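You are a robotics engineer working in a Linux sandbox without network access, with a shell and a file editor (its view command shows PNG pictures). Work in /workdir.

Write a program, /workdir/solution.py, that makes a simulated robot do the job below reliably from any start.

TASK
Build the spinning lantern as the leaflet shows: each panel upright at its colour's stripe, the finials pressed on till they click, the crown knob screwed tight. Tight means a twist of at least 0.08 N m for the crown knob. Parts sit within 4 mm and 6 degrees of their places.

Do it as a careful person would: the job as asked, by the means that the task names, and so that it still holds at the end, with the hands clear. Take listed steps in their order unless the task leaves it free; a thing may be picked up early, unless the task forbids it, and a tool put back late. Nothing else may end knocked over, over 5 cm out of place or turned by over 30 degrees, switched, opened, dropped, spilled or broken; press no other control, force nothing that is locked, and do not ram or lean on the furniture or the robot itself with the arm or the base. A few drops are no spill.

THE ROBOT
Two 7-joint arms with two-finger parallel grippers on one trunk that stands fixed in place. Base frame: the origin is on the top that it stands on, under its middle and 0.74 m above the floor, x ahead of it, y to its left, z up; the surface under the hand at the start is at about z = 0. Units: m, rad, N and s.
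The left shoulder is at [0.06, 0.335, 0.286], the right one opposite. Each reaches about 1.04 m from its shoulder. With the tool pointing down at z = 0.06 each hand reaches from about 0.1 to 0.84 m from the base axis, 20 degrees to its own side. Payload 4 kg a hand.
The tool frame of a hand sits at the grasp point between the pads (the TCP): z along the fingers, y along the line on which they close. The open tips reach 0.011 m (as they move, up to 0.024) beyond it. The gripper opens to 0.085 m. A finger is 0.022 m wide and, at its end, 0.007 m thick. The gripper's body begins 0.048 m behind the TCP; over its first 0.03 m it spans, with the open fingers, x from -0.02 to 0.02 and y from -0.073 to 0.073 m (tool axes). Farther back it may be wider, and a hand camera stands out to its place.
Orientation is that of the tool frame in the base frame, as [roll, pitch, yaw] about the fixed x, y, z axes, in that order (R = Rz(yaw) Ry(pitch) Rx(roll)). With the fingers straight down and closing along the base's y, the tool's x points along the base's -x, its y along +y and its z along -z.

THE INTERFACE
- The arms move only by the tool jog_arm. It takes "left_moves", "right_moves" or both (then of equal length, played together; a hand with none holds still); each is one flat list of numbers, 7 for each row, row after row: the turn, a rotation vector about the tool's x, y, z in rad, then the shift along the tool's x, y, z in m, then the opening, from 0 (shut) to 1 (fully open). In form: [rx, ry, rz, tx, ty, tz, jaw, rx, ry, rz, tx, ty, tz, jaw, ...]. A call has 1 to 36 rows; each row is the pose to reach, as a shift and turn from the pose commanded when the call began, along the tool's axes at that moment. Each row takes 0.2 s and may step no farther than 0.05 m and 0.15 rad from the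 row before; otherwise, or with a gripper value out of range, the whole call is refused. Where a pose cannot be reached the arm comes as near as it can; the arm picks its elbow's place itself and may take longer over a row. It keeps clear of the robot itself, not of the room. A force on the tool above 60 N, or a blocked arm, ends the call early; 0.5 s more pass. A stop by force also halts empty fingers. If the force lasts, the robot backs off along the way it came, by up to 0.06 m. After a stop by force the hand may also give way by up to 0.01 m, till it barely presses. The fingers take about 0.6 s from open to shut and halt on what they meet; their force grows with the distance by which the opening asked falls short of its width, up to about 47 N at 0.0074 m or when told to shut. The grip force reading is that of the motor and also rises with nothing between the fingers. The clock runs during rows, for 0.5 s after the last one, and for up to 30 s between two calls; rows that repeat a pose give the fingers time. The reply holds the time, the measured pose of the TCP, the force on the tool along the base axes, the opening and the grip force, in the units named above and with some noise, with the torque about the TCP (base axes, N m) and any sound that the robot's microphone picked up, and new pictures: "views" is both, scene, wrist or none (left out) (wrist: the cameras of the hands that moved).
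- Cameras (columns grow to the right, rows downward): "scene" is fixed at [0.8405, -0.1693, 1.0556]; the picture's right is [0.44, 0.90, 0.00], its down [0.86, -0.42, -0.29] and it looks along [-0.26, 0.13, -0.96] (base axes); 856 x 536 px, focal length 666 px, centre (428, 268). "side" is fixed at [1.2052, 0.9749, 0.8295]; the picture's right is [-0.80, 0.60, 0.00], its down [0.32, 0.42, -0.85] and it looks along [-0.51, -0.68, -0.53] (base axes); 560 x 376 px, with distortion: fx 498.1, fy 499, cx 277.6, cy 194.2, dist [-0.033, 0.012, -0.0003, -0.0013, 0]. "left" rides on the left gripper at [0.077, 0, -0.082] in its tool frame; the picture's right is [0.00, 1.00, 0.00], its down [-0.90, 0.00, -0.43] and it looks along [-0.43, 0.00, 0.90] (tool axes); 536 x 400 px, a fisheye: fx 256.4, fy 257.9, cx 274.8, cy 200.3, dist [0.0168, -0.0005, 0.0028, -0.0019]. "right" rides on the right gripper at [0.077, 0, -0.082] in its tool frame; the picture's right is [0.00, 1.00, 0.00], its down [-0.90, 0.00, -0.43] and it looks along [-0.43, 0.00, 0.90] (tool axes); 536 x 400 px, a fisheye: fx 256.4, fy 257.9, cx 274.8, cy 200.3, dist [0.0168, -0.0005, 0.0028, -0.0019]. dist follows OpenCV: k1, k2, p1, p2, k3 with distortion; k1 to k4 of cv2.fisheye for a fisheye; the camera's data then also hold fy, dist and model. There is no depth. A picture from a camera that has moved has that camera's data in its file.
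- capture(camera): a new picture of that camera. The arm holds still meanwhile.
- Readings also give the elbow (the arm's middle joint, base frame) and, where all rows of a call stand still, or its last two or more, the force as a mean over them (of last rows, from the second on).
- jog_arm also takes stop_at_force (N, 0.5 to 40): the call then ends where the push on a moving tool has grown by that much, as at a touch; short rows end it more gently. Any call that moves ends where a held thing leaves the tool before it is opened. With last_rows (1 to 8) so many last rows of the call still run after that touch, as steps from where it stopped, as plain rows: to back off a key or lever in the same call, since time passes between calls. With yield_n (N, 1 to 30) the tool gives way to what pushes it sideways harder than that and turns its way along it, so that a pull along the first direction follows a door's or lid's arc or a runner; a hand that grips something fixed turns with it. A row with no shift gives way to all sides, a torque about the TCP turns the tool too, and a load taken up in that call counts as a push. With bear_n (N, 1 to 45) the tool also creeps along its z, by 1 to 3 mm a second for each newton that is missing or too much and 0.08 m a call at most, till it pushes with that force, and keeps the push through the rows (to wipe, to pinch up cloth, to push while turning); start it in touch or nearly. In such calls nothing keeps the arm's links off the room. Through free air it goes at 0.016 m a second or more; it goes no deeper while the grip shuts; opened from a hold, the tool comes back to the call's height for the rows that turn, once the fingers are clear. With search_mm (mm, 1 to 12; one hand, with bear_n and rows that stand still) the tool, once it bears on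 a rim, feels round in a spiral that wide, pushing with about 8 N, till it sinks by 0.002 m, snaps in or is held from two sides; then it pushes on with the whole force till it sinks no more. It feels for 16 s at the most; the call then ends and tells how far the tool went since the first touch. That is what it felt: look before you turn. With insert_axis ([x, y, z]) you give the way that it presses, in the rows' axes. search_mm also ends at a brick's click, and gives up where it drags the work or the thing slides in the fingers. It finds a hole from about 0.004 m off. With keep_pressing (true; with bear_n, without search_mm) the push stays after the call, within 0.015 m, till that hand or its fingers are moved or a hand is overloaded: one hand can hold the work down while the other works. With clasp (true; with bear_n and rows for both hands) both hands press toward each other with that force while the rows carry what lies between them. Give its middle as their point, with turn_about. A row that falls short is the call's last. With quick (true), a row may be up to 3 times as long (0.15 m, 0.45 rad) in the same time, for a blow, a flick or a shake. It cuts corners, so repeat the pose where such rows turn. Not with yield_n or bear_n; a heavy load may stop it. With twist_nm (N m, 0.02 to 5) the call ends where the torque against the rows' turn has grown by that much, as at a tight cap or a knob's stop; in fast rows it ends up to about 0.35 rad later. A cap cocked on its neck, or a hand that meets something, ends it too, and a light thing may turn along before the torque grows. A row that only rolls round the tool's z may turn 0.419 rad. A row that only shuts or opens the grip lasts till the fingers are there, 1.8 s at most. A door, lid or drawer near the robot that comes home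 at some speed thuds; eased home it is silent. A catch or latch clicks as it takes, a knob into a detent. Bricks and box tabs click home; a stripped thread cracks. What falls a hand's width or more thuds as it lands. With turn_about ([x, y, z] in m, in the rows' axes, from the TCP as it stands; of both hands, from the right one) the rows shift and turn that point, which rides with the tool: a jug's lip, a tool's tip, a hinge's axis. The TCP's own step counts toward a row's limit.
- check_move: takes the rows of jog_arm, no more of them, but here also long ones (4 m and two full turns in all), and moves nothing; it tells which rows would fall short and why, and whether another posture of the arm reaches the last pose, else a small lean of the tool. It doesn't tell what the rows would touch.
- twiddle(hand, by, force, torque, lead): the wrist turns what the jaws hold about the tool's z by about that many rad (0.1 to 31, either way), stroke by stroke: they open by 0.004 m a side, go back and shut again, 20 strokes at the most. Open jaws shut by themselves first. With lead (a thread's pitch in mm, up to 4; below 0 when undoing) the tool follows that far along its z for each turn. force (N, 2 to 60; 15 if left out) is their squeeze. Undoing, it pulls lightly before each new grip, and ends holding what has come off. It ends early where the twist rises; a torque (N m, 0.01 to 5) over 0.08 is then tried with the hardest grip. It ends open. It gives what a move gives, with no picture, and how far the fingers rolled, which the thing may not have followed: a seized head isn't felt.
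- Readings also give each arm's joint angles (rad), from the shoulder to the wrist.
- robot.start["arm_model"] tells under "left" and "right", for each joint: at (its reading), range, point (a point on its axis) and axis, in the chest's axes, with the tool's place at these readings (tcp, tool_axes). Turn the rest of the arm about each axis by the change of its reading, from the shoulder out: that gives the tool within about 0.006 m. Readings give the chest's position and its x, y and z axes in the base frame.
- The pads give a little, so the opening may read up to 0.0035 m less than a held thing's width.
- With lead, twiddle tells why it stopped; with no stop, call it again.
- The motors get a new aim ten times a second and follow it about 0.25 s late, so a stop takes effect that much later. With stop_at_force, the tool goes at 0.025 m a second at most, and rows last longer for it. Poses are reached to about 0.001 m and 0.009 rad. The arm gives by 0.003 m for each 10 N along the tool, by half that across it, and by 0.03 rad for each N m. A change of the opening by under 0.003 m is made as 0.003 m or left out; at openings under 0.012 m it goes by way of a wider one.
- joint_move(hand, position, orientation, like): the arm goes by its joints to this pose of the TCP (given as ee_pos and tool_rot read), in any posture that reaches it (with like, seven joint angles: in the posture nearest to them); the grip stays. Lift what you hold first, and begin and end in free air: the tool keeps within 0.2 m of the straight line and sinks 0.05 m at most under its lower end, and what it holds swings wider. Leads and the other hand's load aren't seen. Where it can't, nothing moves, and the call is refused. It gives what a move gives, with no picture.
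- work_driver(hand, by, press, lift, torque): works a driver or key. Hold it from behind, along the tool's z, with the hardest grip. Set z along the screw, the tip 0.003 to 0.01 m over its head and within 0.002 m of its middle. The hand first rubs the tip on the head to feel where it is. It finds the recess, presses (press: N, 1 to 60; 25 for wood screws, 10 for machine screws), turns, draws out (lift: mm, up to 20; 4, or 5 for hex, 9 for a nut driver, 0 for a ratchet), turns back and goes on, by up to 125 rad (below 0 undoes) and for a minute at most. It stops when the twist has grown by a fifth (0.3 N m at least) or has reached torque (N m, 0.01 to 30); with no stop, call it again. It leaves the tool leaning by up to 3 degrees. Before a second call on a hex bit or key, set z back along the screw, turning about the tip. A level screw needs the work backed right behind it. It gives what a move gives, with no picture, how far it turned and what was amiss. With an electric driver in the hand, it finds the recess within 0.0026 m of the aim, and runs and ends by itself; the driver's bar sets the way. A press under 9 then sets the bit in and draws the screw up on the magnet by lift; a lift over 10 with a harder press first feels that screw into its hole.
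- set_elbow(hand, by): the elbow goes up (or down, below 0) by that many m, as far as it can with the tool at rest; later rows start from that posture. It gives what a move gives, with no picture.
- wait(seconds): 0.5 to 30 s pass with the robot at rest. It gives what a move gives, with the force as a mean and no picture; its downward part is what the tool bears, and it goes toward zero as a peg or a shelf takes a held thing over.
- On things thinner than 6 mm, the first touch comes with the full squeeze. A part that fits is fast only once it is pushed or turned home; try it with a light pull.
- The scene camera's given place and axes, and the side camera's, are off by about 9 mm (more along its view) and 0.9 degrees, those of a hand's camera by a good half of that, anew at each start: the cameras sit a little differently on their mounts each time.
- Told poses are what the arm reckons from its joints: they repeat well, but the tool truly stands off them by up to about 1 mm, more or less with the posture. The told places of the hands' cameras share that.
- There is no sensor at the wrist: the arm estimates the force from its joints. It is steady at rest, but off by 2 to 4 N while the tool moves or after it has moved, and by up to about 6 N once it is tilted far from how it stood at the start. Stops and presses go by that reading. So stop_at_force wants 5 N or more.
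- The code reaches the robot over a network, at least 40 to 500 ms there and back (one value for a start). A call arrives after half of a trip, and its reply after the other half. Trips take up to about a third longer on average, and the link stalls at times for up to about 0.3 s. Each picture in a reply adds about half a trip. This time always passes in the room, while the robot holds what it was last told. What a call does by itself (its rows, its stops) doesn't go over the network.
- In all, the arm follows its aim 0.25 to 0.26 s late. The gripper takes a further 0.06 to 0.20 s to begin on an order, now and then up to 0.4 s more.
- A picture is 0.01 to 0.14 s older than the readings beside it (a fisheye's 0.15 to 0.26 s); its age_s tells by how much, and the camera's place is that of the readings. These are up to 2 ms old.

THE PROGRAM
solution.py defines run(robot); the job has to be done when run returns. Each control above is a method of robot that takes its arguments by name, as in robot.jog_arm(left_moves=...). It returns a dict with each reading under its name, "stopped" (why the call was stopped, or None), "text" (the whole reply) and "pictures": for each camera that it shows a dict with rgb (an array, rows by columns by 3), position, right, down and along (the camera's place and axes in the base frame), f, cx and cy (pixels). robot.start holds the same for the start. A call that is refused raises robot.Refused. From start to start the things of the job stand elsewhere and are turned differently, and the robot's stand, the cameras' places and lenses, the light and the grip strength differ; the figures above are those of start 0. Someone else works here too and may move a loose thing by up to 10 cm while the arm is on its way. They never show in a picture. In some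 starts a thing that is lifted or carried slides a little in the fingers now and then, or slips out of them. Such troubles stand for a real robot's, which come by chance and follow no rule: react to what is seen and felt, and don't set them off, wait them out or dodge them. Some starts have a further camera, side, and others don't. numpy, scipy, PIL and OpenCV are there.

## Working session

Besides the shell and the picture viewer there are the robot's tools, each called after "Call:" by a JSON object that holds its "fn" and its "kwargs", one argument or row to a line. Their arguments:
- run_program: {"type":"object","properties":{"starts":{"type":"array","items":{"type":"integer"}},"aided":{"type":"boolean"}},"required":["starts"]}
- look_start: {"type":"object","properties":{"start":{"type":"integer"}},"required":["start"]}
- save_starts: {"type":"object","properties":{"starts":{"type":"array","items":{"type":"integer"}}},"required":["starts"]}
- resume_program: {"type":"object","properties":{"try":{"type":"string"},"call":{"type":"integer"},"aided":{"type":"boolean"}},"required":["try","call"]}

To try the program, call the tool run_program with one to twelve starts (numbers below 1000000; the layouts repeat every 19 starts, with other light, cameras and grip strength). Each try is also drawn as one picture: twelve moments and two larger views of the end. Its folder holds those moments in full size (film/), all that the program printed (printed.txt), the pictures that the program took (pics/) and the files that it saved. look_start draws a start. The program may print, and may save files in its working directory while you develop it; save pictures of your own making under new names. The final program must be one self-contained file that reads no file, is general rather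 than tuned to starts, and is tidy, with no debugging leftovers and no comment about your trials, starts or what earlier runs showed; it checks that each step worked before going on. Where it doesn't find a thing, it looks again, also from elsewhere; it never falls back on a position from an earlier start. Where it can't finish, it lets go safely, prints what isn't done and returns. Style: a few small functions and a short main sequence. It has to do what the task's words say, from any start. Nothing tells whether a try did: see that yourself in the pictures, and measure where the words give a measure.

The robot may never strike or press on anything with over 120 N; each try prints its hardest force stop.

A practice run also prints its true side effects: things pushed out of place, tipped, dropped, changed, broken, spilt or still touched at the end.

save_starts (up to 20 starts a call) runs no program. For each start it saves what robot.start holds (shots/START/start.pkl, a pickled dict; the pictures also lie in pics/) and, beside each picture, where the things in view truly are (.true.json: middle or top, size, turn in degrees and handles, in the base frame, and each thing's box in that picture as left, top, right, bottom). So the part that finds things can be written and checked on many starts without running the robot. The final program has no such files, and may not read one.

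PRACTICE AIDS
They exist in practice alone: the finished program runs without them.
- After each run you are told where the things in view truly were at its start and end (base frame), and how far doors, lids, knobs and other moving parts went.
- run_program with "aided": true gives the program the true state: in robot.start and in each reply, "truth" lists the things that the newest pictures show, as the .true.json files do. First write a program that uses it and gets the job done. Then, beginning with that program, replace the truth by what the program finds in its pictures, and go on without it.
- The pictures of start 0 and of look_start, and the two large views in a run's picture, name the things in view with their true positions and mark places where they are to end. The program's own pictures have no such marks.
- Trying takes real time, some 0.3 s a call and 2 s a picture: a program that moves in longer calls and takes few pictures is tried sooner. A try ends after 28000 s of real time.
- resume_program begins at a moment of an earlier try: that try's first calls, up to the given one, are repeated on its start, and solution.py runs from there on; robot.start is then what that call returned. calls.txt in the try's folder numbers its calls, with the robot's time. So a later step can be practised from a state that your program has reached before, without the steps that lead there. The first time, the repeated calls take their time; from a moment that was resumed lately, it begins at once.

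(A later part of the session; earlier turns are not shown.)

```bash
cd /workdir; cat src/g_job.py
```

```text
# ---------------------------------------------------------------- picking

class Slip(Exception):
    """A part has left the fingers."""


def check_hold(arm):
    if not arm.holds():
        raise Slip


def has_fallen(thing):
    return thing.part.racked and is_tumbled(thing.part, thing.pose)


def sight(bench, arm, thing):
    """Looks whether a loose thing is still there, and refines its pose."""
    part, view = thing.part, arm.snap().behind(bench.near(thing))
    twist = 0.5 if part is POST else 20
    found = refit([view], part, thing.pose, rise=0.5, twist=twist)
    note_fit('sight', view, part, thing.pose, found)  #DBG
    if found.support < 0.5 or found.count < 20:
        return False
    both = refit([view] + thing.views, part, found.pose, (3, 2, 2), rise=0.5, twist=twist)
    note_fit('both', view, part, thing.pose, both)  #DBG
    still = np.linalg.norm(Thing(part, both.pose).middle - Thing(part, found.pose).middle) < 4 * MM and both.support > max(0.5, found.support - 0.2)
    pose, thing.views = (both.pose, thing.views + [view]) if still else (found.pose, [view])
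    if not part.period:
        pose = belly_down(pose) if is_lying(thing.pose) else pose @ turn(z=yaw_of(inv(pose) @ thing.pose))
    bench.update(thing, pose)
    return True


def gripped(arm, part, pose, grip):
    """The load of a hand that was to grip a part at the pose. The fingers centre and square it, but only across the line on which they close."""
    error = to_six(inv(arm.pose) @ pose @ grip.path[-1]) * (1, 0, 1, 0, 1, 0)
    return Thing(part, from_six(error) @ inv(grip.hold))


def reach_in(arm, clear, hand, grip):
    """Brings the open hand down by way of the clear pose, and for a nip from the table's top on over the edge; tells whether it got there."""
    nip = len(grip.path) > 1
    arm.feel((clear, 5 * MM), (raised(hand, -2 * MM * nip), 5 * MM))
    short = (arm.pose - hand)[2, 3]
    if nip and short < 2.5 * MM:
        arm.play(arm.through([raised(hand, short) @ inv(grip.pose) @ step for step in grip.path], 3 * MM), stop_at_force=15)
    return short < 2.5 * MM


def grab(bench, plan):
    """Grips the thing as planned and draws it steadily up; tells whether the hand has it."""
    arm, thing, part, grip = plan.arm, plan.thing, plan.thing.part, plan.grip
    hand, fallen = thing.pose @ grip.pose, has_fallen(thing)
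    back = unit(UP - hand[2, 1] * hand[:3, 1])
    clear = shift(*back * (min(thing.skin[:, 2].max() - apply(hand, skin(fingers(grip.span)))[:, 2].min(), 0.06) + 20 * MM)) @ hand
    arm.move(at_least(clear, arm.aim) if fallen else clear)
    reached = reach_in(arm, clear, hand, grip)
    if reached and (arm.take(part, grip.span) or grip.hold is not grip.pose):
        load = gripped(arm, part, thing.pose, grip)
        clear = at_least(raised(arm.aim, 0.03), raised(hand, 0.11)) if fallen else clear
        arm.move(clear, step=(4 if fallen else 8) * MM)
        if arm.holds():
            arm.load, arm.source = load, None if fallen else thing.pose
            bench.loose.remove(thing)
            return True
    log('  ! grab failed')  #DBG
    if fallen or not reached:
        bench.blocked.append(hand)
    arm.grip(grip.opening)
    arm.move(at_least(clear, raised(arm.aim, 0.01)), step=0.02)
    return False


def let_go(arm, away=np.zeros(3)):
    """Opens the fingers a little and draws them up off the part, keeping away from what is close behind it."""
    rise = arm.held.skin[:, 2].max() - apply(arm.pose, skin(fingers(arm.span)))[:, 2].min() + 25 * MM
    if away.any():
        arm.move(shift(*away * 0.8 * MM) @ arm.aim)
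    arm.opening, arm.load = max(arm.span + (9.2 if arm.load.part.flat else 11) * MM, 12.2 * MM), None
    arm.grip(arm.opening)
    aside = shift(*away * 2 * MM) @ arm.aim
    arm.move(aside, raised(aside, rise), step=0.02)


def set_down(bench, arm, goal):
    """Sets the held part down outside the lantern."""
    part, hand = arm.load.part, goal @ inv(arm.load.pose)
    bench.travel(arm, raised(hand, 0.02))
    check_hold(arm)
    arm.feel((raised(hand, 8 * MM), 5 * MM), (raised(hand, -4 * MM), 1.5 * MM), force=6)
    log('   stood at %.1f' % ((arm.pose - hand)[2, 3] * 1e3))  #DBG
    let_go(arm)
    if abs(tilt_of(goal) - ROCK) < DEG:
        goal = shift(*apply(goal, (-part.width / 2, 0, 0)) + unit(goal[:3, 0] * (1, 1, 0)) * part.width / 2)
    bench.loose.append(Thing(part, goal))


def put_back(bench, arm):
    """Sets the held part down where it stood, or else on a free spot as it hangs."""
    held = arm.held
    aside = shift(*free_spots(bench, held)[0][:3, 3] - (*held.middle[:2], held.skin[:, 2].min())) @ held.pose
    set_down(bench, arm, aside if arm.source is None else arm.source)


def drag(bench, plan):
    """Drags a panel that lies flat as planned, and finds it again."""
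    arm, thing = plan.arm, plan.thing
    hand, step = thing.pose @ plan.grip.pose, (Thing(thing.part, plan.goal).middle - thing.middle) * (1, 1, 0)
    log('DRAG', arm.name, 'cost %.2f' % plan.cost, step * 1e3)  #DBG
    arm.opening = 0
    bench.travel(arm, raised(hand, 0.03))
    arm.feel((raised(hand, 6 * MM), 5 * MM), (raised(hand, -8 * MM), 1.5 * MM), force=6)
    way = step + 6 * MM * unit(step)
    arm.play(arm.path(arm.aim, shift(*way) @ arm.aim, max(6 * MM, np.linalg.norm(way) / 35)), bear_n=6)
    arm.move(raised(arm.aim, 0.04))
    bench.loose.remove(thing)
    for after in bench.look_for(thing.part, thing.middle + step):
        if (after.middle - thing.middle) @ step < 0.4 * step @ step:
            bench.snags.append(unit(step))


def plan_pick(bench, things, goal):
    """Long parts that have fallen come first, as they may be in the way, and small ones that lie come last."""
    for thing in things:
        thing.pose = belly_down(thing.pose) if is_lying(thing.pose) and not thing.part.period else thing.pose
    return (cheapest(plan_salvage(bench, thing, thing.pose) for thing in things if has_fallen(thing))
            or cheapest(plan_carry(bench, thing, goal) for thing in things if not is_lying(thing.pose))
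            or cheapest(plan_stand(bench, thing) for thing in things))


def pick(bench, part, goal):
    """Takes a part of the kind in the way that suits the goal, righting it first if it lies; gives the plan."""
    fresh = []
    for _ in range(20):
        plan = plan_pick(bench, [thing for thing in bench.loose if thing.part is part] or bench.look_for(part), goal)
        if not plan:
            raise Trouble(f"no {part.name} was found")
        arm, thing = plan.arm, plan.thing
        log('PICK', part.name, arm.name, 'cost %.2f' % plan.cost, 'grip', s6(plan.grip.pose), 'open %.0f own %.1f' % (plan.grip.opening * 1e3, plan.grip.cost), 'hold', s6(plan.grip.hold), 'at', s6(thing.pose), 'goal', plan.goal is not None and s6(plan.goal))  #DBG
        if has_fallen(thing) and plan.cost > 1.5 * AWKWARD:
            dragging = plan_drag(bench, thing) if lies_flat(thing, 10) else None
            if dragging and dragging.cost < plan.cost - 1:
                drag(bench, dragging)
                continue
            if plan.cost > sum(CROWDING.values()):
                raise Trouble(f"the {part.name} lies where it can't be gripped")
        arm.opening = plan.grip.opening
        bench.travel(arm, raised(thing.pose @ plan.grip.pose, 0.045 if is_lying(thing.pose) else part.size[2] - part.tips + 0.03))
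        if not (sight(bench, arm, thing) or thing in fresh) or not grab(bench, plan):
            log('  ! not sighted or grabbed')  #DBG
            bench.loose.remove(thing)
            fresh = bench.look_for(part, thing.middle)
        elif has_fallen(thing):
            return regrip(bench, arm, goal)
        elif is_lying(thing.pose):
            set_down(bench, arm, plan.goal)
        else:
            return plan
    raise Trouble(f"the {part.name} could not be picked up")


# ---------------------------------------------------------------- passing a fallen part from hand to hand

def find_load(bench, arm):
    """Has the other hand look how a part sits in the fingers, from a rough guess."""
    watcher, held = bench.other(arm), arm.held
    bench.travel(watcher, plan_watch(watcher, [arm.aim], held.middle, held))
    views = [bench.snap(eye).behind(bench.loose + bench.built) for eye in (arm, watcher)]
    check_hold(arm)
    pads = arm.pose @ shift(z=finger_reach(arm.gap) - PINCH)
    starts = [pads @ shift(aside, 0, out) @ turn(y=swing * DEG) @ inv(pads) @ held.pose
              for aside, out, swing in product((0, -0.012, 0.012), (0, 0.012), (0, -8, 8, -18, 18, -30, 30, -42, 42, -54, 54))]
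    best = max((fit(views, held.part.solids, start, (6, 0.5, 6, 1, 6, 1), (10, 7, 4, 3), pads) for start in starts), key=lambda found: found.support)
    found = fit(views, held.part.solids, right_way_up(views[1:], held.part, best.pose), (3, 0.5, 3, 1, 3, 1), (3, 2, 2), pads)
    for view in views: note_fit('shown', view, held.part, held.pose, found)  #DBG
    log('   in hand change', s6(inv(pads) @ found.pose @ inv(held.pose) @ pads))  #DBG
    if found.support > 0.35:
        arm.load.pose = inv(arm.pose) @ found.pose


def hand_over(bench, giver, plan):
    """Passes the load to the other hand; gives the arm that has it afterwards."""
    taker, held = plan.arm, giver.held
    hand, taker.opening = held.pose @ plan.grip.pose, plan.grip.opening + 4 * MM
    log('HANDOVER to', taker.name, 'cost %.2f' % plan.cost, 'grip', s6(plan.grip.pose), 'hand', s6(hand @ DOWN))  #DBG
    bench.travel(taker, hand @ shift(z=-BACK_OFF - 0.01))
    taker.move(hand @ shift(z=-0.07))
    if not taker.play(taker.path(taker.aim, hand, 5 * MM), stop_at_force=8) and taker.take(held.part, plan.grip.span):
        taker.load, taker.source, giver.load = gripped(taker, held.part, held.pose, plan.grip), None, None
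        giver, taker = taker, giver
    taker.grip(taker.span + PLAY)
    taker.move(taker.aim @ shift(z=-BACK_OFF), step=0.015)
    check_hold(giver)
    return giver


def regrip(bench, arm, goal):
    """Passes a part that was picked up anyhow from hand to hand, till one holds it as the goal needs; gives the plan."""
    for _ in range(5):
        plan = plan_handover(bench, arm, goal)
        bench.travel(arm, plan.goal @ inv(arm.load.pose))
        check_hold(arm)
        find_load(bench, arm)
        if plan_fitting(bench, arm, goal).cost > AWKWARD:
            plan = plan_handover(bench, arm, goal, [arm.held.pose])
            arm = hand_over(bench, arm, plan) if plan.cost < 2 * AWKWARD else arm
        plan = plan_fitting(bench, arm, goal)
        log('   fitting cost %.2f' % plan.cost)  #DBG
        if plan.cost <= AWKWARD:
            return plan
    raise Trouble(f"the {plan.thing.part.name} could not be taken the right way up")


# ---------------------------------------------------------------- measuring at the lantern

def needs_watcher(part):
    """Tells whether the part stands so far out of the fingers that the other hand's camera can see how it hangs."""
    return part.size.max() > 0.05


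def look(bench, arm, watched):
    """The hands' pictures of the lantern. The first updates its pose, and the other is brought in line with that."""
    base = inv(bench.plinth.pose)
    model = [Solid(apply(base @ thing.pose, solid.points), solid.tint) for thing in bench.built for solid in thing.part.solids]
    views, lined_up = [], []
    for eye in [arm, bench.other(arm)][:1 + watched]:
        view = bench.snap(eye)
        views.append(view.behind(bench.loose + bench.doubtful + ([arm.held] if arm.load else [])))
        found = fit([view], model, shift(*bench.plinth.pose[:2, 3]) @ turn(z=yaw_of(bench.plinth.pose)), (2, 2, 0.3, 0.05, 0.05, 1.5))
        note_fit('lantern', view, PLINTH, bench.plinth.pose, found)  #DBG
        if found.support > 0.4 and found.count > 60:
            if lined_up:
                view.pose = bench.plinth.pose @ inv(found.pose) @ view.pose
            else:
                bench.move_lantern(found.pose)
            lined_up.append(view)
    if not lined_up:
        follow_plinth(bench, views)
    return views


def follow_plinth(bench, views):
    """Finds the plinth again after it has been moved."""
    places = likely_places(views, PLINTH, around(bench.plinth.middle, 0.14), 2)
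    found = max((refit(views, PLINTH, place, (14, 12, 8, 6, 4, 3, 2)) for place in places), key=lambda found: found.support, default=None)
    log('  ! lantern not seen', found and (s6(found.pose), found.support, found.count))  #DBG
    if found and found.support > 0.5 and found.count > 100:
        bench.move_lantern(found.pose)


def fit_load(bench, arm, views):
    """Finds how the part sits in the fingers, and tells whether it could: it may have slid and swung, and a panel stood aside in its slot."""
    part, pose = arm.load.part, arm.held.pose
    views = [view.behind(bench.built) for view in views]
    pads = upright(arm.pose @ shift(z=finger_reach(arm.gap) - PINCH))
    slack = np.array((0.4, 0.4, 2, 0.4, 2, 0.4) if needs_watcher(part) else (0.15, 0.4, 2, 0.4, 0.8, 0.4))

    def best_of(changes, start):
        """The best fit after one of the changes about the pads; the first is favoured."""
        fits = [fit(views, part.solids, pads @ change @ inv(pads) @ start, 1.4 * slack, (6, 4, 3), pads) for change in changes]
        log('   supports %.2f %.2f' % (fits[0].support, max(f.support for f in fits)))  #DBG
        return max(fits, key=lambda found: found.support + 0.03 * (found is fits[0])).pose

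    drops, swings = np.arange(0, part.size[2] - part.tips, 6 * MM), (0, -5, 5, -11, 11) if part.racked else (0,)
    rough = best_of([shift(z=drop) @ turn(y=swing * DEG) for drop, swing in product(drops, swings)], pose)
    if part.flat:
        rough = best_of([shift(x=aside * MM) for aside in sorted(range(-24, 25, 4), key=abs)], rough)
    found = fit(views, part.solids, rough, slack, (3, 2, 2), pads)
    for view in views: note_fit('load', view, part, pose, found)  #DBG
    log('   in hand change', s6(inv(pads) @ found.pose @ inv(pose) @ pads))  #DBG
    if found.support > 0.35:
        arm.load.pose = inv(arm.pose) @ found.pose
    return found.support > 0.35


def host_offset(bench, arm, views, seat):
    """How far the tops of the seat's hosts stand off their places."""
    offsets = []
    for host in (host.thing for host in seat.hosts):
        top, screens = (0, 0, host.part.size[2]), bench.near(host) + [arm.held]
        found = fit([view.behind(screens) for view in views], host.part.solids, host.pose, (0.8, 0.8, 0.3, 0.7, 0.7, 2), (6, 4, 3, 2, 2))
        for view in views: note_fit('host', view, host.part, host.pose, found)  #DBG
        offsets.append((apply(found.pose, top) - apply(host.pose, top)) * (found.support > 0.4 and found.count > 15))
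    log('   offsets', (np.array(offsets) * 1e3).round(1).tolist())  #DBG
    return np.mean(offsets, axis=0) * (1, 1, 0) if offsets else np.zeros(3)


def is_seated(thing, pose):
    """Tells whether a thing that was found at the pose is where it belongs."""
    error = inv(thing.pose) @ pose
    return np.linalg.norm(error[:3, 3]) < 3.5 * MM and tilt_of(error) < 5 * DEG


def shows_seated(bench, views, thing):
    found = fit([view.behind(bench.near(thing)) for view in views], thing.part.solids, thing.pose, (1.5, 1.5, 1.5, 1.5, 1.5, 2))
    for view in views: note_fit('placed', view, thing.part, thing.pose, found)  #DBG
    return found.support > 0.4 and found.count > 12 and is_seated(thing, found.pose)


# ---------------------------------------------------------------- placing

NUDGES = [np.zeros(3)] * 2 + [apply(turn(z=(start + way) * DEG), (radius * MM, 0, 0)) for radius, start in ((1.2, 0), (2.1, 30)) for way in (0, 180, 60, 240, 120, 300)]
THREAD, PITCH = 5.8 * MM, 1 * MM  # how far the knob goes down its thread, in all and in one turn
THREAD_TURN = 2 * np.pi * THREAD / PITCH


class Seat:
    """A part's place on the plinth. entry is how far above it the part meets what guides it: the hosts, or else the plinth."""

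    def __init__(self, part, pose, entry, hosts=()):
        self.part, self.pose, self.entry, self.hosts, self.thing = part, pose, entry * MM, hosts, None


def post_watcher(bench, arm, seat, home):
    """Brings the free hand's camera to bear on the mouth of the seat, if there is a way."""
    watcher, mouth = bench.other(arm), apply(bench.plinth.pose @ seat.pose, (0, 0, seat.entry + 0.01))
    with suppress(Trouble):
        bench.travel(watcher, plan_watch(watcher, [arm.aim, raised(home, seat.entry), home], mouth, arm.held))


def lower(arm, home, entry, offset):
    """Lowers the part through the mouth of its seat, which stands off by the offset, till it touches down."""
    mouth = shift(*offset) @ raised(home, entry)
    level = max(arm.aim[2, 3], mouth[2, 3] + 16 * MM)
    arm.move(*[raised(pose, level - pose[2, 3]) for pose in (arm.aim, mouth)], raised(mouth, 16 * MM))
    arm.feel((raised(mouth, 6 * MM), 5 * MM), (raised(mouth, -6 * MM), 2 * MM), (raised(home, 5 * MM), 5 * MM), (raised(home, -7 * MM), 2 * MM))
    log('   height %.1f' % ((arm.pose - home)[2, 3] * 1e3), 'lateral', (arm.pose - home)[:2, 3] * 1e3)  #DBG
    check_hold(arm)


def insert(bench, plan, seat):
    """Brings the held part into its seat; tells whether it sits there.

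    It draws the part back and measures anew when it catches, and takes a new grip on a long one that has swung in the fingers."""
    arm, spot, watched = plan.arm, inv(bench.plinth.pose) @ plan.goal, needs_watcher(seat.part)

    def home():
        return bench.plinth.pose @ spot @ inv(arm.load.pose)

    def is_home():
        return (arm.pose - home())[2, 3] < min(3 * MM, seat.entry / 2)

    for nudge in NUDGES:
        bench.travel(arm, shift(*unit(home()[:3, 0] * (1, 1, 0)) * -0.035) @ raised(home(), seat.entry + 0.02))
        check_hold(arm)
        if watched:
            post_watcher(bench, arm, seat, home())
        views = look(bench, arm, watched)
        check_hold(arm)
        if not fit_load(bench, arm, views) and seat.part.racked:
            log('  ! hold lost')  #DBG
            plan = regrip(bench, arm, bench.plinth.pose @ seat.pose)
            arm, spot = plan.arm, inv(bench.plinth.pose) @ plan.goal
            continue
        arm.heard = ""
        lower(arm, home(), seat.entry, host_offset(bench, arm, views, seat) + nudge)
        if watched and not is_home():
            fit_load(bench, arm, look(bench, arm, watched))
            log('  ! caught; now height %.1f' % ((arm.pose - home())[2, 3] * 1e3))  #DBG
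        if is_home():
            return True
        arm.move(raised(arm.aim, max(0, (home() - arm.aim)[2, 3] + seat.entry) + 16 * MM), step=8 * MM)
    return False


def click_finial(arm, finial):
    """Presses on the finial's tip with the shut fingers, harder each time, till it clicks."""
    arm.grip(0)
    tip = apply(finial.pose, (0, 0, FINIAL.size[2]))
    hand = shift(*(tip - apply(arm.aim, (0, 0, finger_reach(0))))) @ arm.aim
    inward = unit((arm.shoulder - tip) * (1, 1, 0))
    for forces in ((16, 24, 32, 40), (40, 15)):
        if "snap" not in arm.heard:
            arm.move(raised(hand, 8 * MM))
            arm.feel((raised(hand, -6 * MM), 2 * MM))
            log('   tip at %.1f' % ((arm.pose - hand)[2, 3] * 1e3))  #DBG
        for force in forces:
            if "snap" not in arm.heard:
                arm.feel((shift(*(0.15 * inward - UP) * 0.04) @ arm.aim, 2.5 * MM), force=force)
    arm.move(raised(hand, 25 * MM))
    finial.pose = raised(finial.pose, -1.3 * MM)
    return "snap" in arm.heard


def screw_knob(bench, arm):
    """Turns the knob down its thread, with a new grip when the old one is shallow; tells whether it came tight near the thread's end."""
    foot, rolled, reason = arm.held.pose[:3, 3], 0, ""
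    for _ in range(6):
        tips = foot + UP * (KNOB.tips - THREAD * min(1, rolled / THREAD_TURN))
        hand = shift(*tips - apply(arm.aim, (0, 0, finger_reach(KNOB.width)))) @ arm.aim
        if reason or (arm.aim - hand)[2, 3] > 4 * MM:
            arm.grip(KNOB.width + PLAY)
            arm.feel((hand, 2 * MM))
            arm.take(KNOB, KNOB.width)
            check_hold(arm)
        reply = bench.robot.twiddle(hand=arm.name, by=31, force=30, torque=0.13, lead=PITCH / MM)
        reason, rolled = arm.read(reply), rolled + reply["fingers rolled"]
        arm.aim, arm.opening = arm.pose, arm.gap
        st(arm, 'twiddle', True)  #DBG
        if "torque" in reason:
            return rolled > THREAD_TURN / 2
    return False


def confirm(bench, arm, thing):
    """Looks whether a thing sits in its place under the hand, if need be from two more sides."""
    if np.linalg.norm(arm.pose[:2, 3] - thing.middle[:2]) > 0.08:
        return False
    for aside in (None, 0.05, -0.1):
        if aside:
            bench.travel(arm, raised(upright(arm.aim), 0.01) @ shift(y=aside))
        if shows_seated(bench, look(bench, arm, needs_watcher(thing.part)), thing):
            return True
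    log('  ! not confirmed')  #DBG
    return False


def is_in_place(bench, arm, thing, felt):
    """Tells whether a part that the hand has let go sits in its place. If that can't be seen, and it lies nowhere else, the feel counts."""
    spot, bench.doubtful = arm.pose[:3, 3], [thing]
    seen = confirm(bench, arm, thing)
    strays = [] if seen else bench.look_for(thing.part, spot)
    bench.doubtful = []
    for stray in strays:
        if is_seated(thing, stray.pose):
            bench.loose.remove(stray)
            return True
    return seen or (felt and not strays)


def centre_vane(bench, vane):
    """A brush of the fingers can leave the spindle leaning in its hole; this draws it upright by the vane wheel's hub."""
    for _ in range(3):
        plan = plan_carry(bench, vane, vane.pose)
        arm, arm.opening = plan.arm, plan.grip.opening
        bench.travel(arm, raised(vane.pose @ plan.grip.pose, 0.07))
        view = look(bench, arm, watched=False)[0].behind(bench.near(vane))
        found = fit([view], VANE.solids, vane.pose, (5, 5, 0.3, 1, 1, 1), (12, 9, 6, 4, 3, 2, 2))
        note_fit('vane', view, VANE, vane.pose, found)  #DBG
        offset, hand = (found.pose - vane.pose)[:2, 3], vane.pose @ plan.grip.pose
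        if found.support < 0.4 or np.linalg.norm(offset) < 2.5 * MM:
            return
        arm.move(shift(*offset, 0.03) @ hand)
        if not arm.feel((shift(*offset) @ hand, 5 * MM)) and arm.take(VANE, VANE.width):
            arm.move(hand, step=2 * MM)
        arm.grip(plan.grip.opening)
        arm.move(raised(arm.aim, 0.04), step=0.02)
    print("Not done: the spindle leans")


def mount(bench, seat):
    """Fetches a part for the seat and fits it, beginning again if it slips out or won't go in."""
    save_state(bench, seat)  #DBG
    part = seat.part
    for _ in range(5):
        fast = False
        try:
            inserted = insert(bench, pick(bench, part, bench.plinth.pose @ seat.pose), seat)
            arm = bench.carrier
            if not inserted:
                log('  ! put back')  #DBG
                put_back(bench, arm)
                continue
            fast = part is not KNOB or screw_knob(bench, arm)
            let_go(arm, (bench.plinth.pose @ seat.pose)[:3, 0] * part.flat)
        except Slip:
            arm = bench.carrier
            log('SLIP', part.name, s6(arm.pose))  #DBG
            arm.load = None
            arm.grip(arm.span + PLAY)
        screwed = part is KNOB and fast
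        thing = Thing(part, raised(bench.plinth.pose @ seat.pose, -THREAD * screwed))
        if screwed or is_in_place(bench, arm, thing, fast):
            seat.thing = thing
            bench.built.append(thing)
            if part is FINIAL and not click_finial(arm, thing):
                print("Not done: a finial did not click")
            if part is KNOB and not fast:
                print("Not done: the crown knob is not tight")
            return
    raise Trouble(f"the {part.name} could not be fitted")


# ---------------------------------------------------------------- the leaflet

def leaflet(bench):
    """The seats in the leaflet's order; of like parts, the one farthest from the left shoulder comes first."""
    corners = sorted(CORNERS, key=lambda corner: -np.linalg.norm(apply(bench.plinth.pose, np.r_[corner, 0] * MM) - bench.arms[1].shoulder))
    lights = [Seat(LIGHT, shift(x * MM, 0, 18 * MM), 8) for x in (28, -28)]
    spindle = Seat(SPINDLE, shift(z=8.5 * MM), 17.5)
    drum = Seat(DRUM, shift(z=71 * MM), 56.5, [spindle])
    vane = Seat(VANE, shift(z=111 * MM), 16.5, [drum])
    posts = [Seat(POST, shift(x * MM, y * MM, 10 * MM), 16) for x, y in corners]
    panels = [Seat(part, STRIPES[tint] @ shift(55 * MM, 0, 26 * MM), 110.5, [post for post in posts if post.pose[:3, 3] @ STRIPES[tint][:3, 0] > 0])
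              for tint, part in PANELS.items()]
    roof = Seat(ROOF, shift(z=136.3 * MM), 16, posts)
    finials = [Seat(FINIAL, raised(post.pose, 132.5 * MM), 10, [post]) for post in posts]
    return [*lights, spindle, drum, vane, *posts, *panels, roof, *finials, Seat(KNOB, shift(z=156.2 * MM + THREAD), 4.3, [roof])]


def build(bench):
    bench.survey()
    for seat in leaflet(bench):
        if seat.part is ROOF:
            centre_vane(bench, next(thing for thing in bench.built if thing.part is VANE))
        mount(bench, seat)


def clear_hands(bench):
    for arm in bench.arms:
        if arm.load:
            with suppress(Slip):
                put_back(bench, arm)
            arm.load = None
    bench.park()


def run(robot):
    bench = Bench(robot)
    for job in (build, clear_hands):
        try:
            job(bench)
        except (Trouble, robot.Refused) as trouble:
            print("Not done:", trouble)
```

```bash
cd /workdir; cat src/f_plan.py
```

```text
# ---------------------------------------------------------------- planning a grip

PAD = 11 * MM  # half a finger's width
PINCH = 8 * MM  # from the finger tips to the middle of the grip
PLAY = 12 * MM  # by which the fingers open wider than a part
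CROWDING = {0: 10, 2 * MM: 6, 4 * MM: 1.5, 8 * MM: 0.5, 14 * MM: 0.15}  # the cost of coming so near to another thing
AWKWARD = 8  # the cost from which a grip is not worth having
CARRY = 0.17  # the height at which a part passes over all others
BACK_OFF = 0.09  # how far a hand stands back before and after a part changes hands
ROCK = 18 * DEG  # from this tilt a small round part rocks onto its foot by itself
NIP_SLANTS = (35, 42, 49)


class Grip:
    """A hand's pose in a part's frame, the span of the part between its fingers, and what speaks against it.

    Where taking the part swings it into line, hold is the hand's pose in its frame afterwards; path leads to where the fingers shut."""

    def __init__(self, pose, span, cost=0.0, opening=None, hold=None, sweep=()):
        self.pose, self.span, self.cost, self.path = pose, span, cost, [pose, *sweep]
        self.opening, self.hold = opening or span + PLAY, pose if hold is None else hold


class Plan:
    """Which arm takes a thing with which grip, and the thing's pose at the goal."""

    def __init__(self, cost, arm, thing, grip, goal=None):
        self.cost, self.arm, self.thing, self.grip, self.goal = cost, arm, thing, grip, goal


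def cheapest(plans):
    return min(plans, key=lambda plan: plan.cost, default=None)


@cache
def hand_skin(opening):
    """Points on a hand that is open by so many mm, and the headroom that each of them needs."""
    points = skin(fingers(opening * MM), 4 * MM)
    return np.vstack([HAND_SKIN, points]), np.repeat([20 * MM, -0.5 * MM], [len(HAND_SKIN), len(points)])


class Rating:
    """Rates a hand's pose by the strain on the arm and by how near the open hand comes to other things.

    carry is the height to which the thing is lifted; at CARRY it is on its way to its seat.
    Behind a panel's seat there is just room for a finger, so the drum and its wheel don't count there."""

    def __init__(self, bench, thing, carry):
        passed = [thing] + [other for other in bench.built if other.part in (DRUM, VANE) and thing.part.flat and carry == CARRY]
        self.reliefs, self.carry = [(bench.relief(margin, passed), cost) for margin, cost in CROWDING.items()], carry
        self.blocked = bench.blocked

    def __call__(self, arm, pose, grip):
        lifted, cost = raised(pose @ grip.path[-1], max(0, self.carry - pose[2, 3])), 0
        for step in grip.path:
            cost = cost if cost > 18 else max(cost, self.rate(arm, pose @ step, lifted, grip.opening))
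        return cost

    def rate(self, arm, hand, lifted, opening):
        strain = max(arm.strain(hand), arm.strain(lifted))
        if strain > 20 or hand[2, 2] > 0.2:
            return strain + 30
        body, headroom = hand_skin(round(opening / MM))
        points = apply(hand, body)
        spots, heights = cells(points), points[:, 2] - headroom
        repeats = sum(np.linalg.norm((hand - old)[:3, 3]) < 0.02 and abs(hand[:3, 1] @ old[:3, 1]) > 0.95 for old in self.blocked)
        return strain + 3 * abs(hand[2, 1]) + 4 * repeats + sum(cost for relief, cost in self.reliefs if np.any(relief[spots] > heights))


def crossing(arm, pose):
    """The cost of reaching over to the other arm's side."""
    return np.interp(pose[1, 3] * arm.side, (-0.45, -0.3, 0, 0.1), (10, 2, 0.2, 0))


def from_tips(tips, gap):
    """The pose of a hand that is open by the gap and points down the z of a frame between its finger tips."""
    return tips @ DOWN @ shift(z=-finger_reach(gap))


def grip_sets(part):
    """The proper grips, leaning about the line on which the fingers close, as lists that differ in their yaw alone. A deep grip is the safer one."""
    yaws = np.array([90, 270] if part.flat else range(0, 360, 90 if part is POST else 15)) * DEG
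    for lean in np.array([0] if part is KNOB else [0, 10, -10, 20, -20, 30, -30, 40, -40]) * DEG:
        for aside, higher in product((21 * MM, -21 * MM), (0, 7 * MM, 19 * MM)) if part.flat else [(0, 0)]:
            tips = shift(aside - PINCH * np.sin(lean), 0, part.tips + higher + PAD * abs(np.sin(lean))) @ turn(y=lean)
            cost = (lean / (30 * DEG)) ** 2 * (1.3 if lean > 0 else 1) + 60 * higher
            yield yaws, [Grip(from_tips(turn(z=yaw) @ tips, part.width), part.width, cost) for yaw in yaws]


def plan_carry(bench, thing, goal):
    """The easiest way to bring a standing thing to the goal, or to a pose that looks the same."""
    rate, period, plans = Rating(bench, thing, CARRY), thing.part.period, []
    for arm, (yaws, grips) in product(bench.arms, grip_sets(thing.part)):
        cost = grips[0].cost + crossing(arm, thing.pose)
        if not plans or cost < cheapest(plans).cost:
            take, put = (np.array([rate(arm, pose, grip) for grip in grips]) for pose in (thing.pose, goal))
            turns = yaws - yaws[:, None]
            costs = take[:, None] + put + (1000 * np.abs(wrap(turns, period)) if period else 0)
            first, last = np.unravel_index(costs.argmin(), costs.shape)
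            plans.append(Plan(cost + costs.min(), arm, thing, grips[first], goal @ turn(z=turns[first, last])))
    return cheapest(plans)


def plan_watch(watcher, hands, target, load):
    """A pose from which a hand's camera sees a target and the other hand's load, best along the line on which that one's fingers close."""
    options = []
    for bearing, distance, height, side in product(np.arange(30, 151, 15) * DEG * watcher.side, (0.2, 0.24, 0.28), (0.15, 0.22), (1, -1)):
        out, height = np.array([np.cos(bearing), np.sin(bearing), 0]), height + max(0, 0.12 - target[2])
        for squint in np.array([33, 22, 11]) * DEG:
            roll = turn(x=side * (np.arctan2(distance, height) - squint))
            pose = hand_pose(target + out * distance + UP * height, bearing - side * np.pi / 2) @ roll @ shift(-0.037, 0, 0.0815)
            camera = pose @ watcher.camera
            ray = unit(load.middle - camera[:3, 3])
            sight = np.interp(np.arccos(ray @ camera[:3, 2]) / DEG, (35, 50, 65), (0, 0.3, 1.5)) + np.interp(abs(ray @ hands[0][:3, 1]), (0.25, 0.5, 0.8), (4, 1, 0))
            options.append((watcher.strain(pose) + sight + 5 * np.hypot(distance, height) + np.interp(pose[0, 3], (0.33, 0.38), (5, 0)), pose))
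    return min(options, key=lambda option: option[0] + np.interp(min(apart(option[1], hand) for hand in hands), (ROOM, 1.5 * ROOM), (20, 0)))[1]


# ---------------------------------------------------------------- planning for round parts that lie

def belly_down(pose):
    """A round part's pose, turned about its axis so that its x points up."""
    return pose @ turn(z=np.arctan2(pose[2, 1], pose[2, 0]))


def lying_grips(part, tilts, edges, cost=0.0):
    """Grips on a lying part, in its belly-down frame, with the wrist tilted toward its tip and the fingers' edge so far from its foot."""
    for (tilt, edge), flip in product(zip(tilts, edges), QUARTERS[::2]):
        tips = shift(PAD * abs(np.sin(tilt)) - 7 * MM, 0, edge + PAD * np.cos(tilt)) @ turn(y=np.pi / 2 - tilt) @ flip
        yield Grip(from_tips(tips, part.width), part.width, cost)


def crosswise_grips(part):
    """Narrow grips from above on a lying part, at any angle to it, for where there is no room at its sides."""
    for yaw, aside in product(range(0, 360, 15), (0, 6 * MM, -6 * MM)):
        tips = shift(-7 * MM, 0, part.slices[0]) @ turn(y=np.pi / 2) @ turn(z=yaw * DEG)
        across = apply(inv(tips), part.bulk.points)[:, 1]
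        span, cost = np.ptp(across), 4.5 + abs(np.sin(2 * yaw * DEG)) + 60 * abs(aside)
        yield Grip(from_tips(tips @ shift(aside, across.min() + span / 2), span), span, cost, span + 7 * MM)


def free_spots(bench, thing):
    """The nearest places on the boards with room for a part, else the place under it."""
    relief = bench.relief(24 * MM + thing.part.size.max() / 2, [thing])
    spots = np.array([(x, y, BOARD) for x in np.arange(0.46, 0.66, 0.03) for y in np.arange(-0.4, 0.55, 0.03)])
    spots = spots[(relief[cells(spots)] < BOARD + MM) & (cv2.erode(bench.ground, np.ones((25, 25)))[cells(spots)] > BOARD - MM)]
    spots = spots[np.linalg.norm(spots - thing.middle, axis=1).argsort()[:12]]
    return [shift(*spot) for spot in spots] or [shift(*thing.middle[:2], bench.relief(2 * MM, [thing])[cells(thing.skin)].max())]


def plan_stand(bench, thing):
    """The easiest way to set a lying round part on its foot, or else to lay it down where that can be done."""
    part, rate, plans = thing.part, Rating(bench, thing, 0.05), []
    spots = free_spots(bench, thing)
    tipped = shift(x=-part.width / 2) @ turn(y=-ROCK) @ shift(x=part.width / 2)
    standing = [spot @ turn(z=yaw * DEG) @ tipped for spot in spots for yaw in range(0, 360, 30)]
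    lying = [spot @ shift(z=part.width / 2) @ turn(z=-np.pi / 2) @ turn(y=-np.pi / 2) for spot in spots]
    tilts = np.array([22, 30, 38, 46]) * DEG
    edges = (2 * MM - (part.width / 2 - 7 * MM + 2 * PAD * np.sin(tilts)) * np.sin(ROCK)) / np.cos(ROCK)
    options = [(lying_grips(part, tilts, edges), standing), (crosswise_grips(part), lying)]
    options += [(lying_grips(part, np.arange(-30, 31, 15) * DEG, [edge] * 5, 2.5 + 100 * edge), lying) for edge in (-3 * MM, 2 * MM, 6 * MM)]
    for grips, goals in options:
        takes = [(grip.cost + crossing(arm, thing.pose) + rate(arm, thing.pose, grip), arm, grip) for grip, arm in product(grips, bench.arms)]
        for take, arm, grip in sorted(takes, key=lambda take: take[0])[:4]:
            plans += [Plan(take + crossing(arm, goal) + rate(arm, goal, grip), arm, thing, grip, goal) for goal in goals]
    return cheapest(plans)


# ---------------------------------------------------------------- planning for long parts that have fallen

def edges(panel, places):
    """Frames at places along a panel's edges, with x out of its upper face and z outward, each with the panel's length behind it and a cost."""
    size = panel.part.size
    middle = QUARTERS[0 if panel.pose[2, 0] > 0 else 2] @ shift(z=size[2] / 2)
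    for way, along in product(range(4), places):
        length = size[2 - way % 2]
        yield middle @ turn(x=way * np.pi / 2) @ shift(0, along * MM, length / 2), length, (0, 0.7, 1.4, 0.7)[way] + abs(along) / 100


def edge_grips(panel, slants):
    """Grips on a panel's edges. At a slant, one finger reaches under the edge and the other meets the upper face."""
    width = panel.part.width
    for (edge, _, cost), slant, depth, flip in product(edges(panel, (0, 30, -30)), slants, np.array([9, 14, 25]) * MM, QUARTERS[1::2]):
        hold = from_tips(edge @ shift(z=-depth) @ flip, width)
        cost += 0.008 / depth + (slant / (55 * DEG)) ** 2 * max(1, 0.014 / depth) ** 2
        opening = 4 * MM + (width + 3 * MM + depth * np.sin(slant)) / np.cos(slant)
        tips = edge @ shift(x=-width / 2) @ turn(y=slant) @ shift(opening / 2 - 4 * MM, 0, -depth) @ flip
        if opening < 0.056:
            yield Grip(from_tips(tips, opening), width, cost, opening, hold) if slant else Grip(hold, width, cost)


def nip_grips(panel):
    """Grips on an edge with just a board's height of room under it: the barely open fingers come down beside it and move in over it."""
    width, ways = panel.part.width, list(product(np.array(NIP_SLANTS) * DEG, np.array([0, 18, -18, 34, -34]) * DEG, QUARTERS[1::2]))
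    for (edge, _, cost), (slant, skew, flip) in product(edges(panel, (0, 14, -14, 28, -28)), ways):
        under = BOARD - 0.3 * MM - 7 * MM * np.cos(slant)
        opening, depth = (under + width + 1.5 * MM) / np.cos(slant), under / np.sin(slant)
        mouth = shift(-width / 2, 0, PAD * abs(np.sin(skew))) @ turn(x=skew) @ turn(y=slant) @ shift(opening / 2, 0, -depth) @ flip
        first, last = (from_tips(edge @ shift(z=out) @ mouth, opening) for out in (5 * MM + under / np.tan(slant), -3 * MM))
        hold = from_tips(edge @ turn(x=skew) @ shift(z=-depth) @ flip, width)
        yield Grip(first, width, cost + 2 + (slant / (45 * DEG)) ** 4 + 3 * skew ** 2, opening, hold, [last])


def rod_grips(part):
    """Grips across the thick stretch of a post or spindle, with the fingers' corners so far past its axis."""
    span, heights, turns = (part.width, (55, 40, 70), 4) if part is POST else (10 * MM, (36, 24), 12)
    for yaw, lean, height, past in product(range(turns), (90, 70, 110, 50, 130), heights, np.array([4, 7.5, 14]) * MM):
        for sign in (1, -1):
            slope = sign * lean * DEG
            tips = turn(z=2 * np.pi * yaw / turns) @ shift(sign * (PAD * abs(np.cos(slope)) - past), 0, height * MM) @ turn(y=slope)
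            yield Grip(from_tips(tips, span), span, 0.7 + 2 * np.cos(slope) ** 2 + abs(height - heights[0]) / 40 + 0.004 / past)


def makeshift_grips(thing, slants=(0,)):
    """All the grips that hold a long part, whether or not it can be fitted with them."""
    proper = [grip for _, grips in grip_sets(thing.part) for grip in grips]
    return proper + list(edge_grips(thing, np.array(slants) * DEG) if thing.part.flat else rod_grips(thing.part))


def plan_salvage(bench, thing, pose):
    """The easiest grip on a fallen part that lies at the pose."""
    rate, fallen, plans = Rating(bench, thing, 0.1), Thing(thing.part, pose), []
    grips = makeshift_grips(fallen, (0, 25, 40, 50, 57)) + (list(nip_grips(fallen)) if lies_flat(fallen, 25) else [])
    for grip, arm in product(sorted(grips, key=lambda grip: grip.cost), bench.arms):
        if not plans or grip.cost < plans[0].cost:
            plans = [cheapest(plans + [Plan(grip.cost + crossing(arm, pose) + rate(arm, pose, grip), arm, thing, grip)])]
    return plans[0]


def plan_drag(bench, thing):
    """How to drag a panel by a finger that presses it flat on the board: out over the rim, where it can be gripped, or else to the middle."""
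    relief, firm = bench.relief(4 * MM, [thing]), cv2.erode(bench.ground, np.ones((13, 13))) > BOARD - MM
    spots = apply(thing.pose, [(0, y * MM, z * MM) for y in range(-42, 43, 6) for z in range(7, 99, 6)]) + UP * thing.part.width / 2
    spots = spots[firm[cells(spots)] & (spots[:, 2] > thing.middle[2])]
    level, rate, plans = Thing(thing.part, laid(thing, np.full_like(relief, BOARD))), Rating(bench, thing, 0), []
    middle = (0, 115)
    for place in [middle] + [(116, y) for y in range(100, 181, 20)] + [(x, 181) for x in range(-4, 117, 24)]:
        step = (apply(bench.board, np.r_[place, 0] * MM) - level.middle) * (1, 1, 0)
        swept = np.vstack([level.skin + share * step for share in np.linspace(0, 1, 10)])
        swept = swept[thing.part.bulk.distance(apply(inv(level.pose), swept)) > 5 * MM]
        usable, goal = spots[firm[cells(spots + step)]], shift(*step) @ level.pose
        if len(usable) and np.linalg.norm(step) > 15 * MM and np.all(relief[cells(swept)] < swept[:, 2] + 3 * MM):
            spot = usable[np.linalg.norm(usable - thing.middle, axis=1).argmin()]
            cost = 1.8 * AWKWARD if place is middle else plan_salvage(bench, thing, goal).cost
            cost += 5 * np.linalg.norm(step) + 6 * sum(unit(step) @ snag > 0.9 for snag in bench.snags)
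            for arm, yaw in product(bench.arms, range(0, 360, 45)):
                grip = Grip(inv(thing.pose) @ from_tips(shift(*spot) @ turn(z=yaw * DEG), 0), 0, opening=MM)
                ease = max(rate(arm, pose, grip) for pose in (thing.pose, shift(*step) @ thing.pose))
                plans.append(Plan(cost + (ease + crossing(arm, goal)) / 2, arm, thing, grip, goal))
    return cheapest(plans)


def plan_fitting(bench, arm, goal):
    """How well the part in a hand can be brought to the goal as it is held."""
    part, grip, rate = arm.load.part, Grip(inv(arm.load.pose), arm.span), Rating(bench, arm.held, CARRY)
    depth = part.size[2] - apply(grip.pose, (0, 0, finger_reach(arm.span)))[2]
    cost = AWKWARD * (depth < 12 * MM or tilt_of(grip.pose @ DOWN) > 43 * DEG)
    goals = [goal @ turn(z=yaw) for yaw in np.arange(0, 6.2, part.period or 15 * DEG)]
    return cheapest(Plan(cost + rate(arm, goal, grip), arm, arm.held, grip, goal) for goal in goals)


def plan_handover(bench, giver, goal, meetings=None):
    """The other hand's grip on a held part, if it can be one that suits the goal, and the part's pose as it changes hands."""
    taker, held, rate = bench.other(giver), giver.held, Rating(bench, giver.held, 0)
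    own, at_goal = Grip(inv(giver.load.pose), giver.span), Rating(bench, held, CARRY)
    options = [(AWKWARD + grip.cost, grip) for grip in makeshift_grips(held)]
    for _, grips in grip_sets(held.part):
        ease = min(at_goal(taker, goal, grip) for grip in grips)
        options += [(ease + grip.cost, grip) for grip in grips]
    fist = cKDTree(apply(own.pose, hand_skin(round(own.opening / MM))[0]))
    roomy = (option for option in sorted(options, key=lambda option: option[0])
             if fist.query(apply(option[1].pose, hand_skin(round(option[1].opening / MM))[0]), distance_upper_bound=12 * MM)[0].min() > 12 * MM)
    meetings = meetings or [shift(0.52, bench.board[1, 3] + aside, 0.25) @ turn(x=-giver.side * lean * DEG) @ turn(z=yaw * DEG) @ DOWN @ giver.load.pose
                            for aside, lean, yaw in product((0.15, 0.25, 0.35), (15, 45, 75), range(0, 360, 45))]

    def effort(arm, pose, grip):
        hand = pose @ grip.pose
        return rate(arm, pose, grip) + arm.strain(hand @ shift(z=-BACK_OFF)) + 3 * max(0, hand[1, 2] * arm.side + 0.3) * (arm is taker)

    offers = [(effort(giver, pose, own), pose) for pose in meetings]
    return cheapest(Plan(cost + offer + effort(taker, pose, grip), taker, held, grip, pose) for cost, grip in islice(roomy, 60) for offer, pose in offers)
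```

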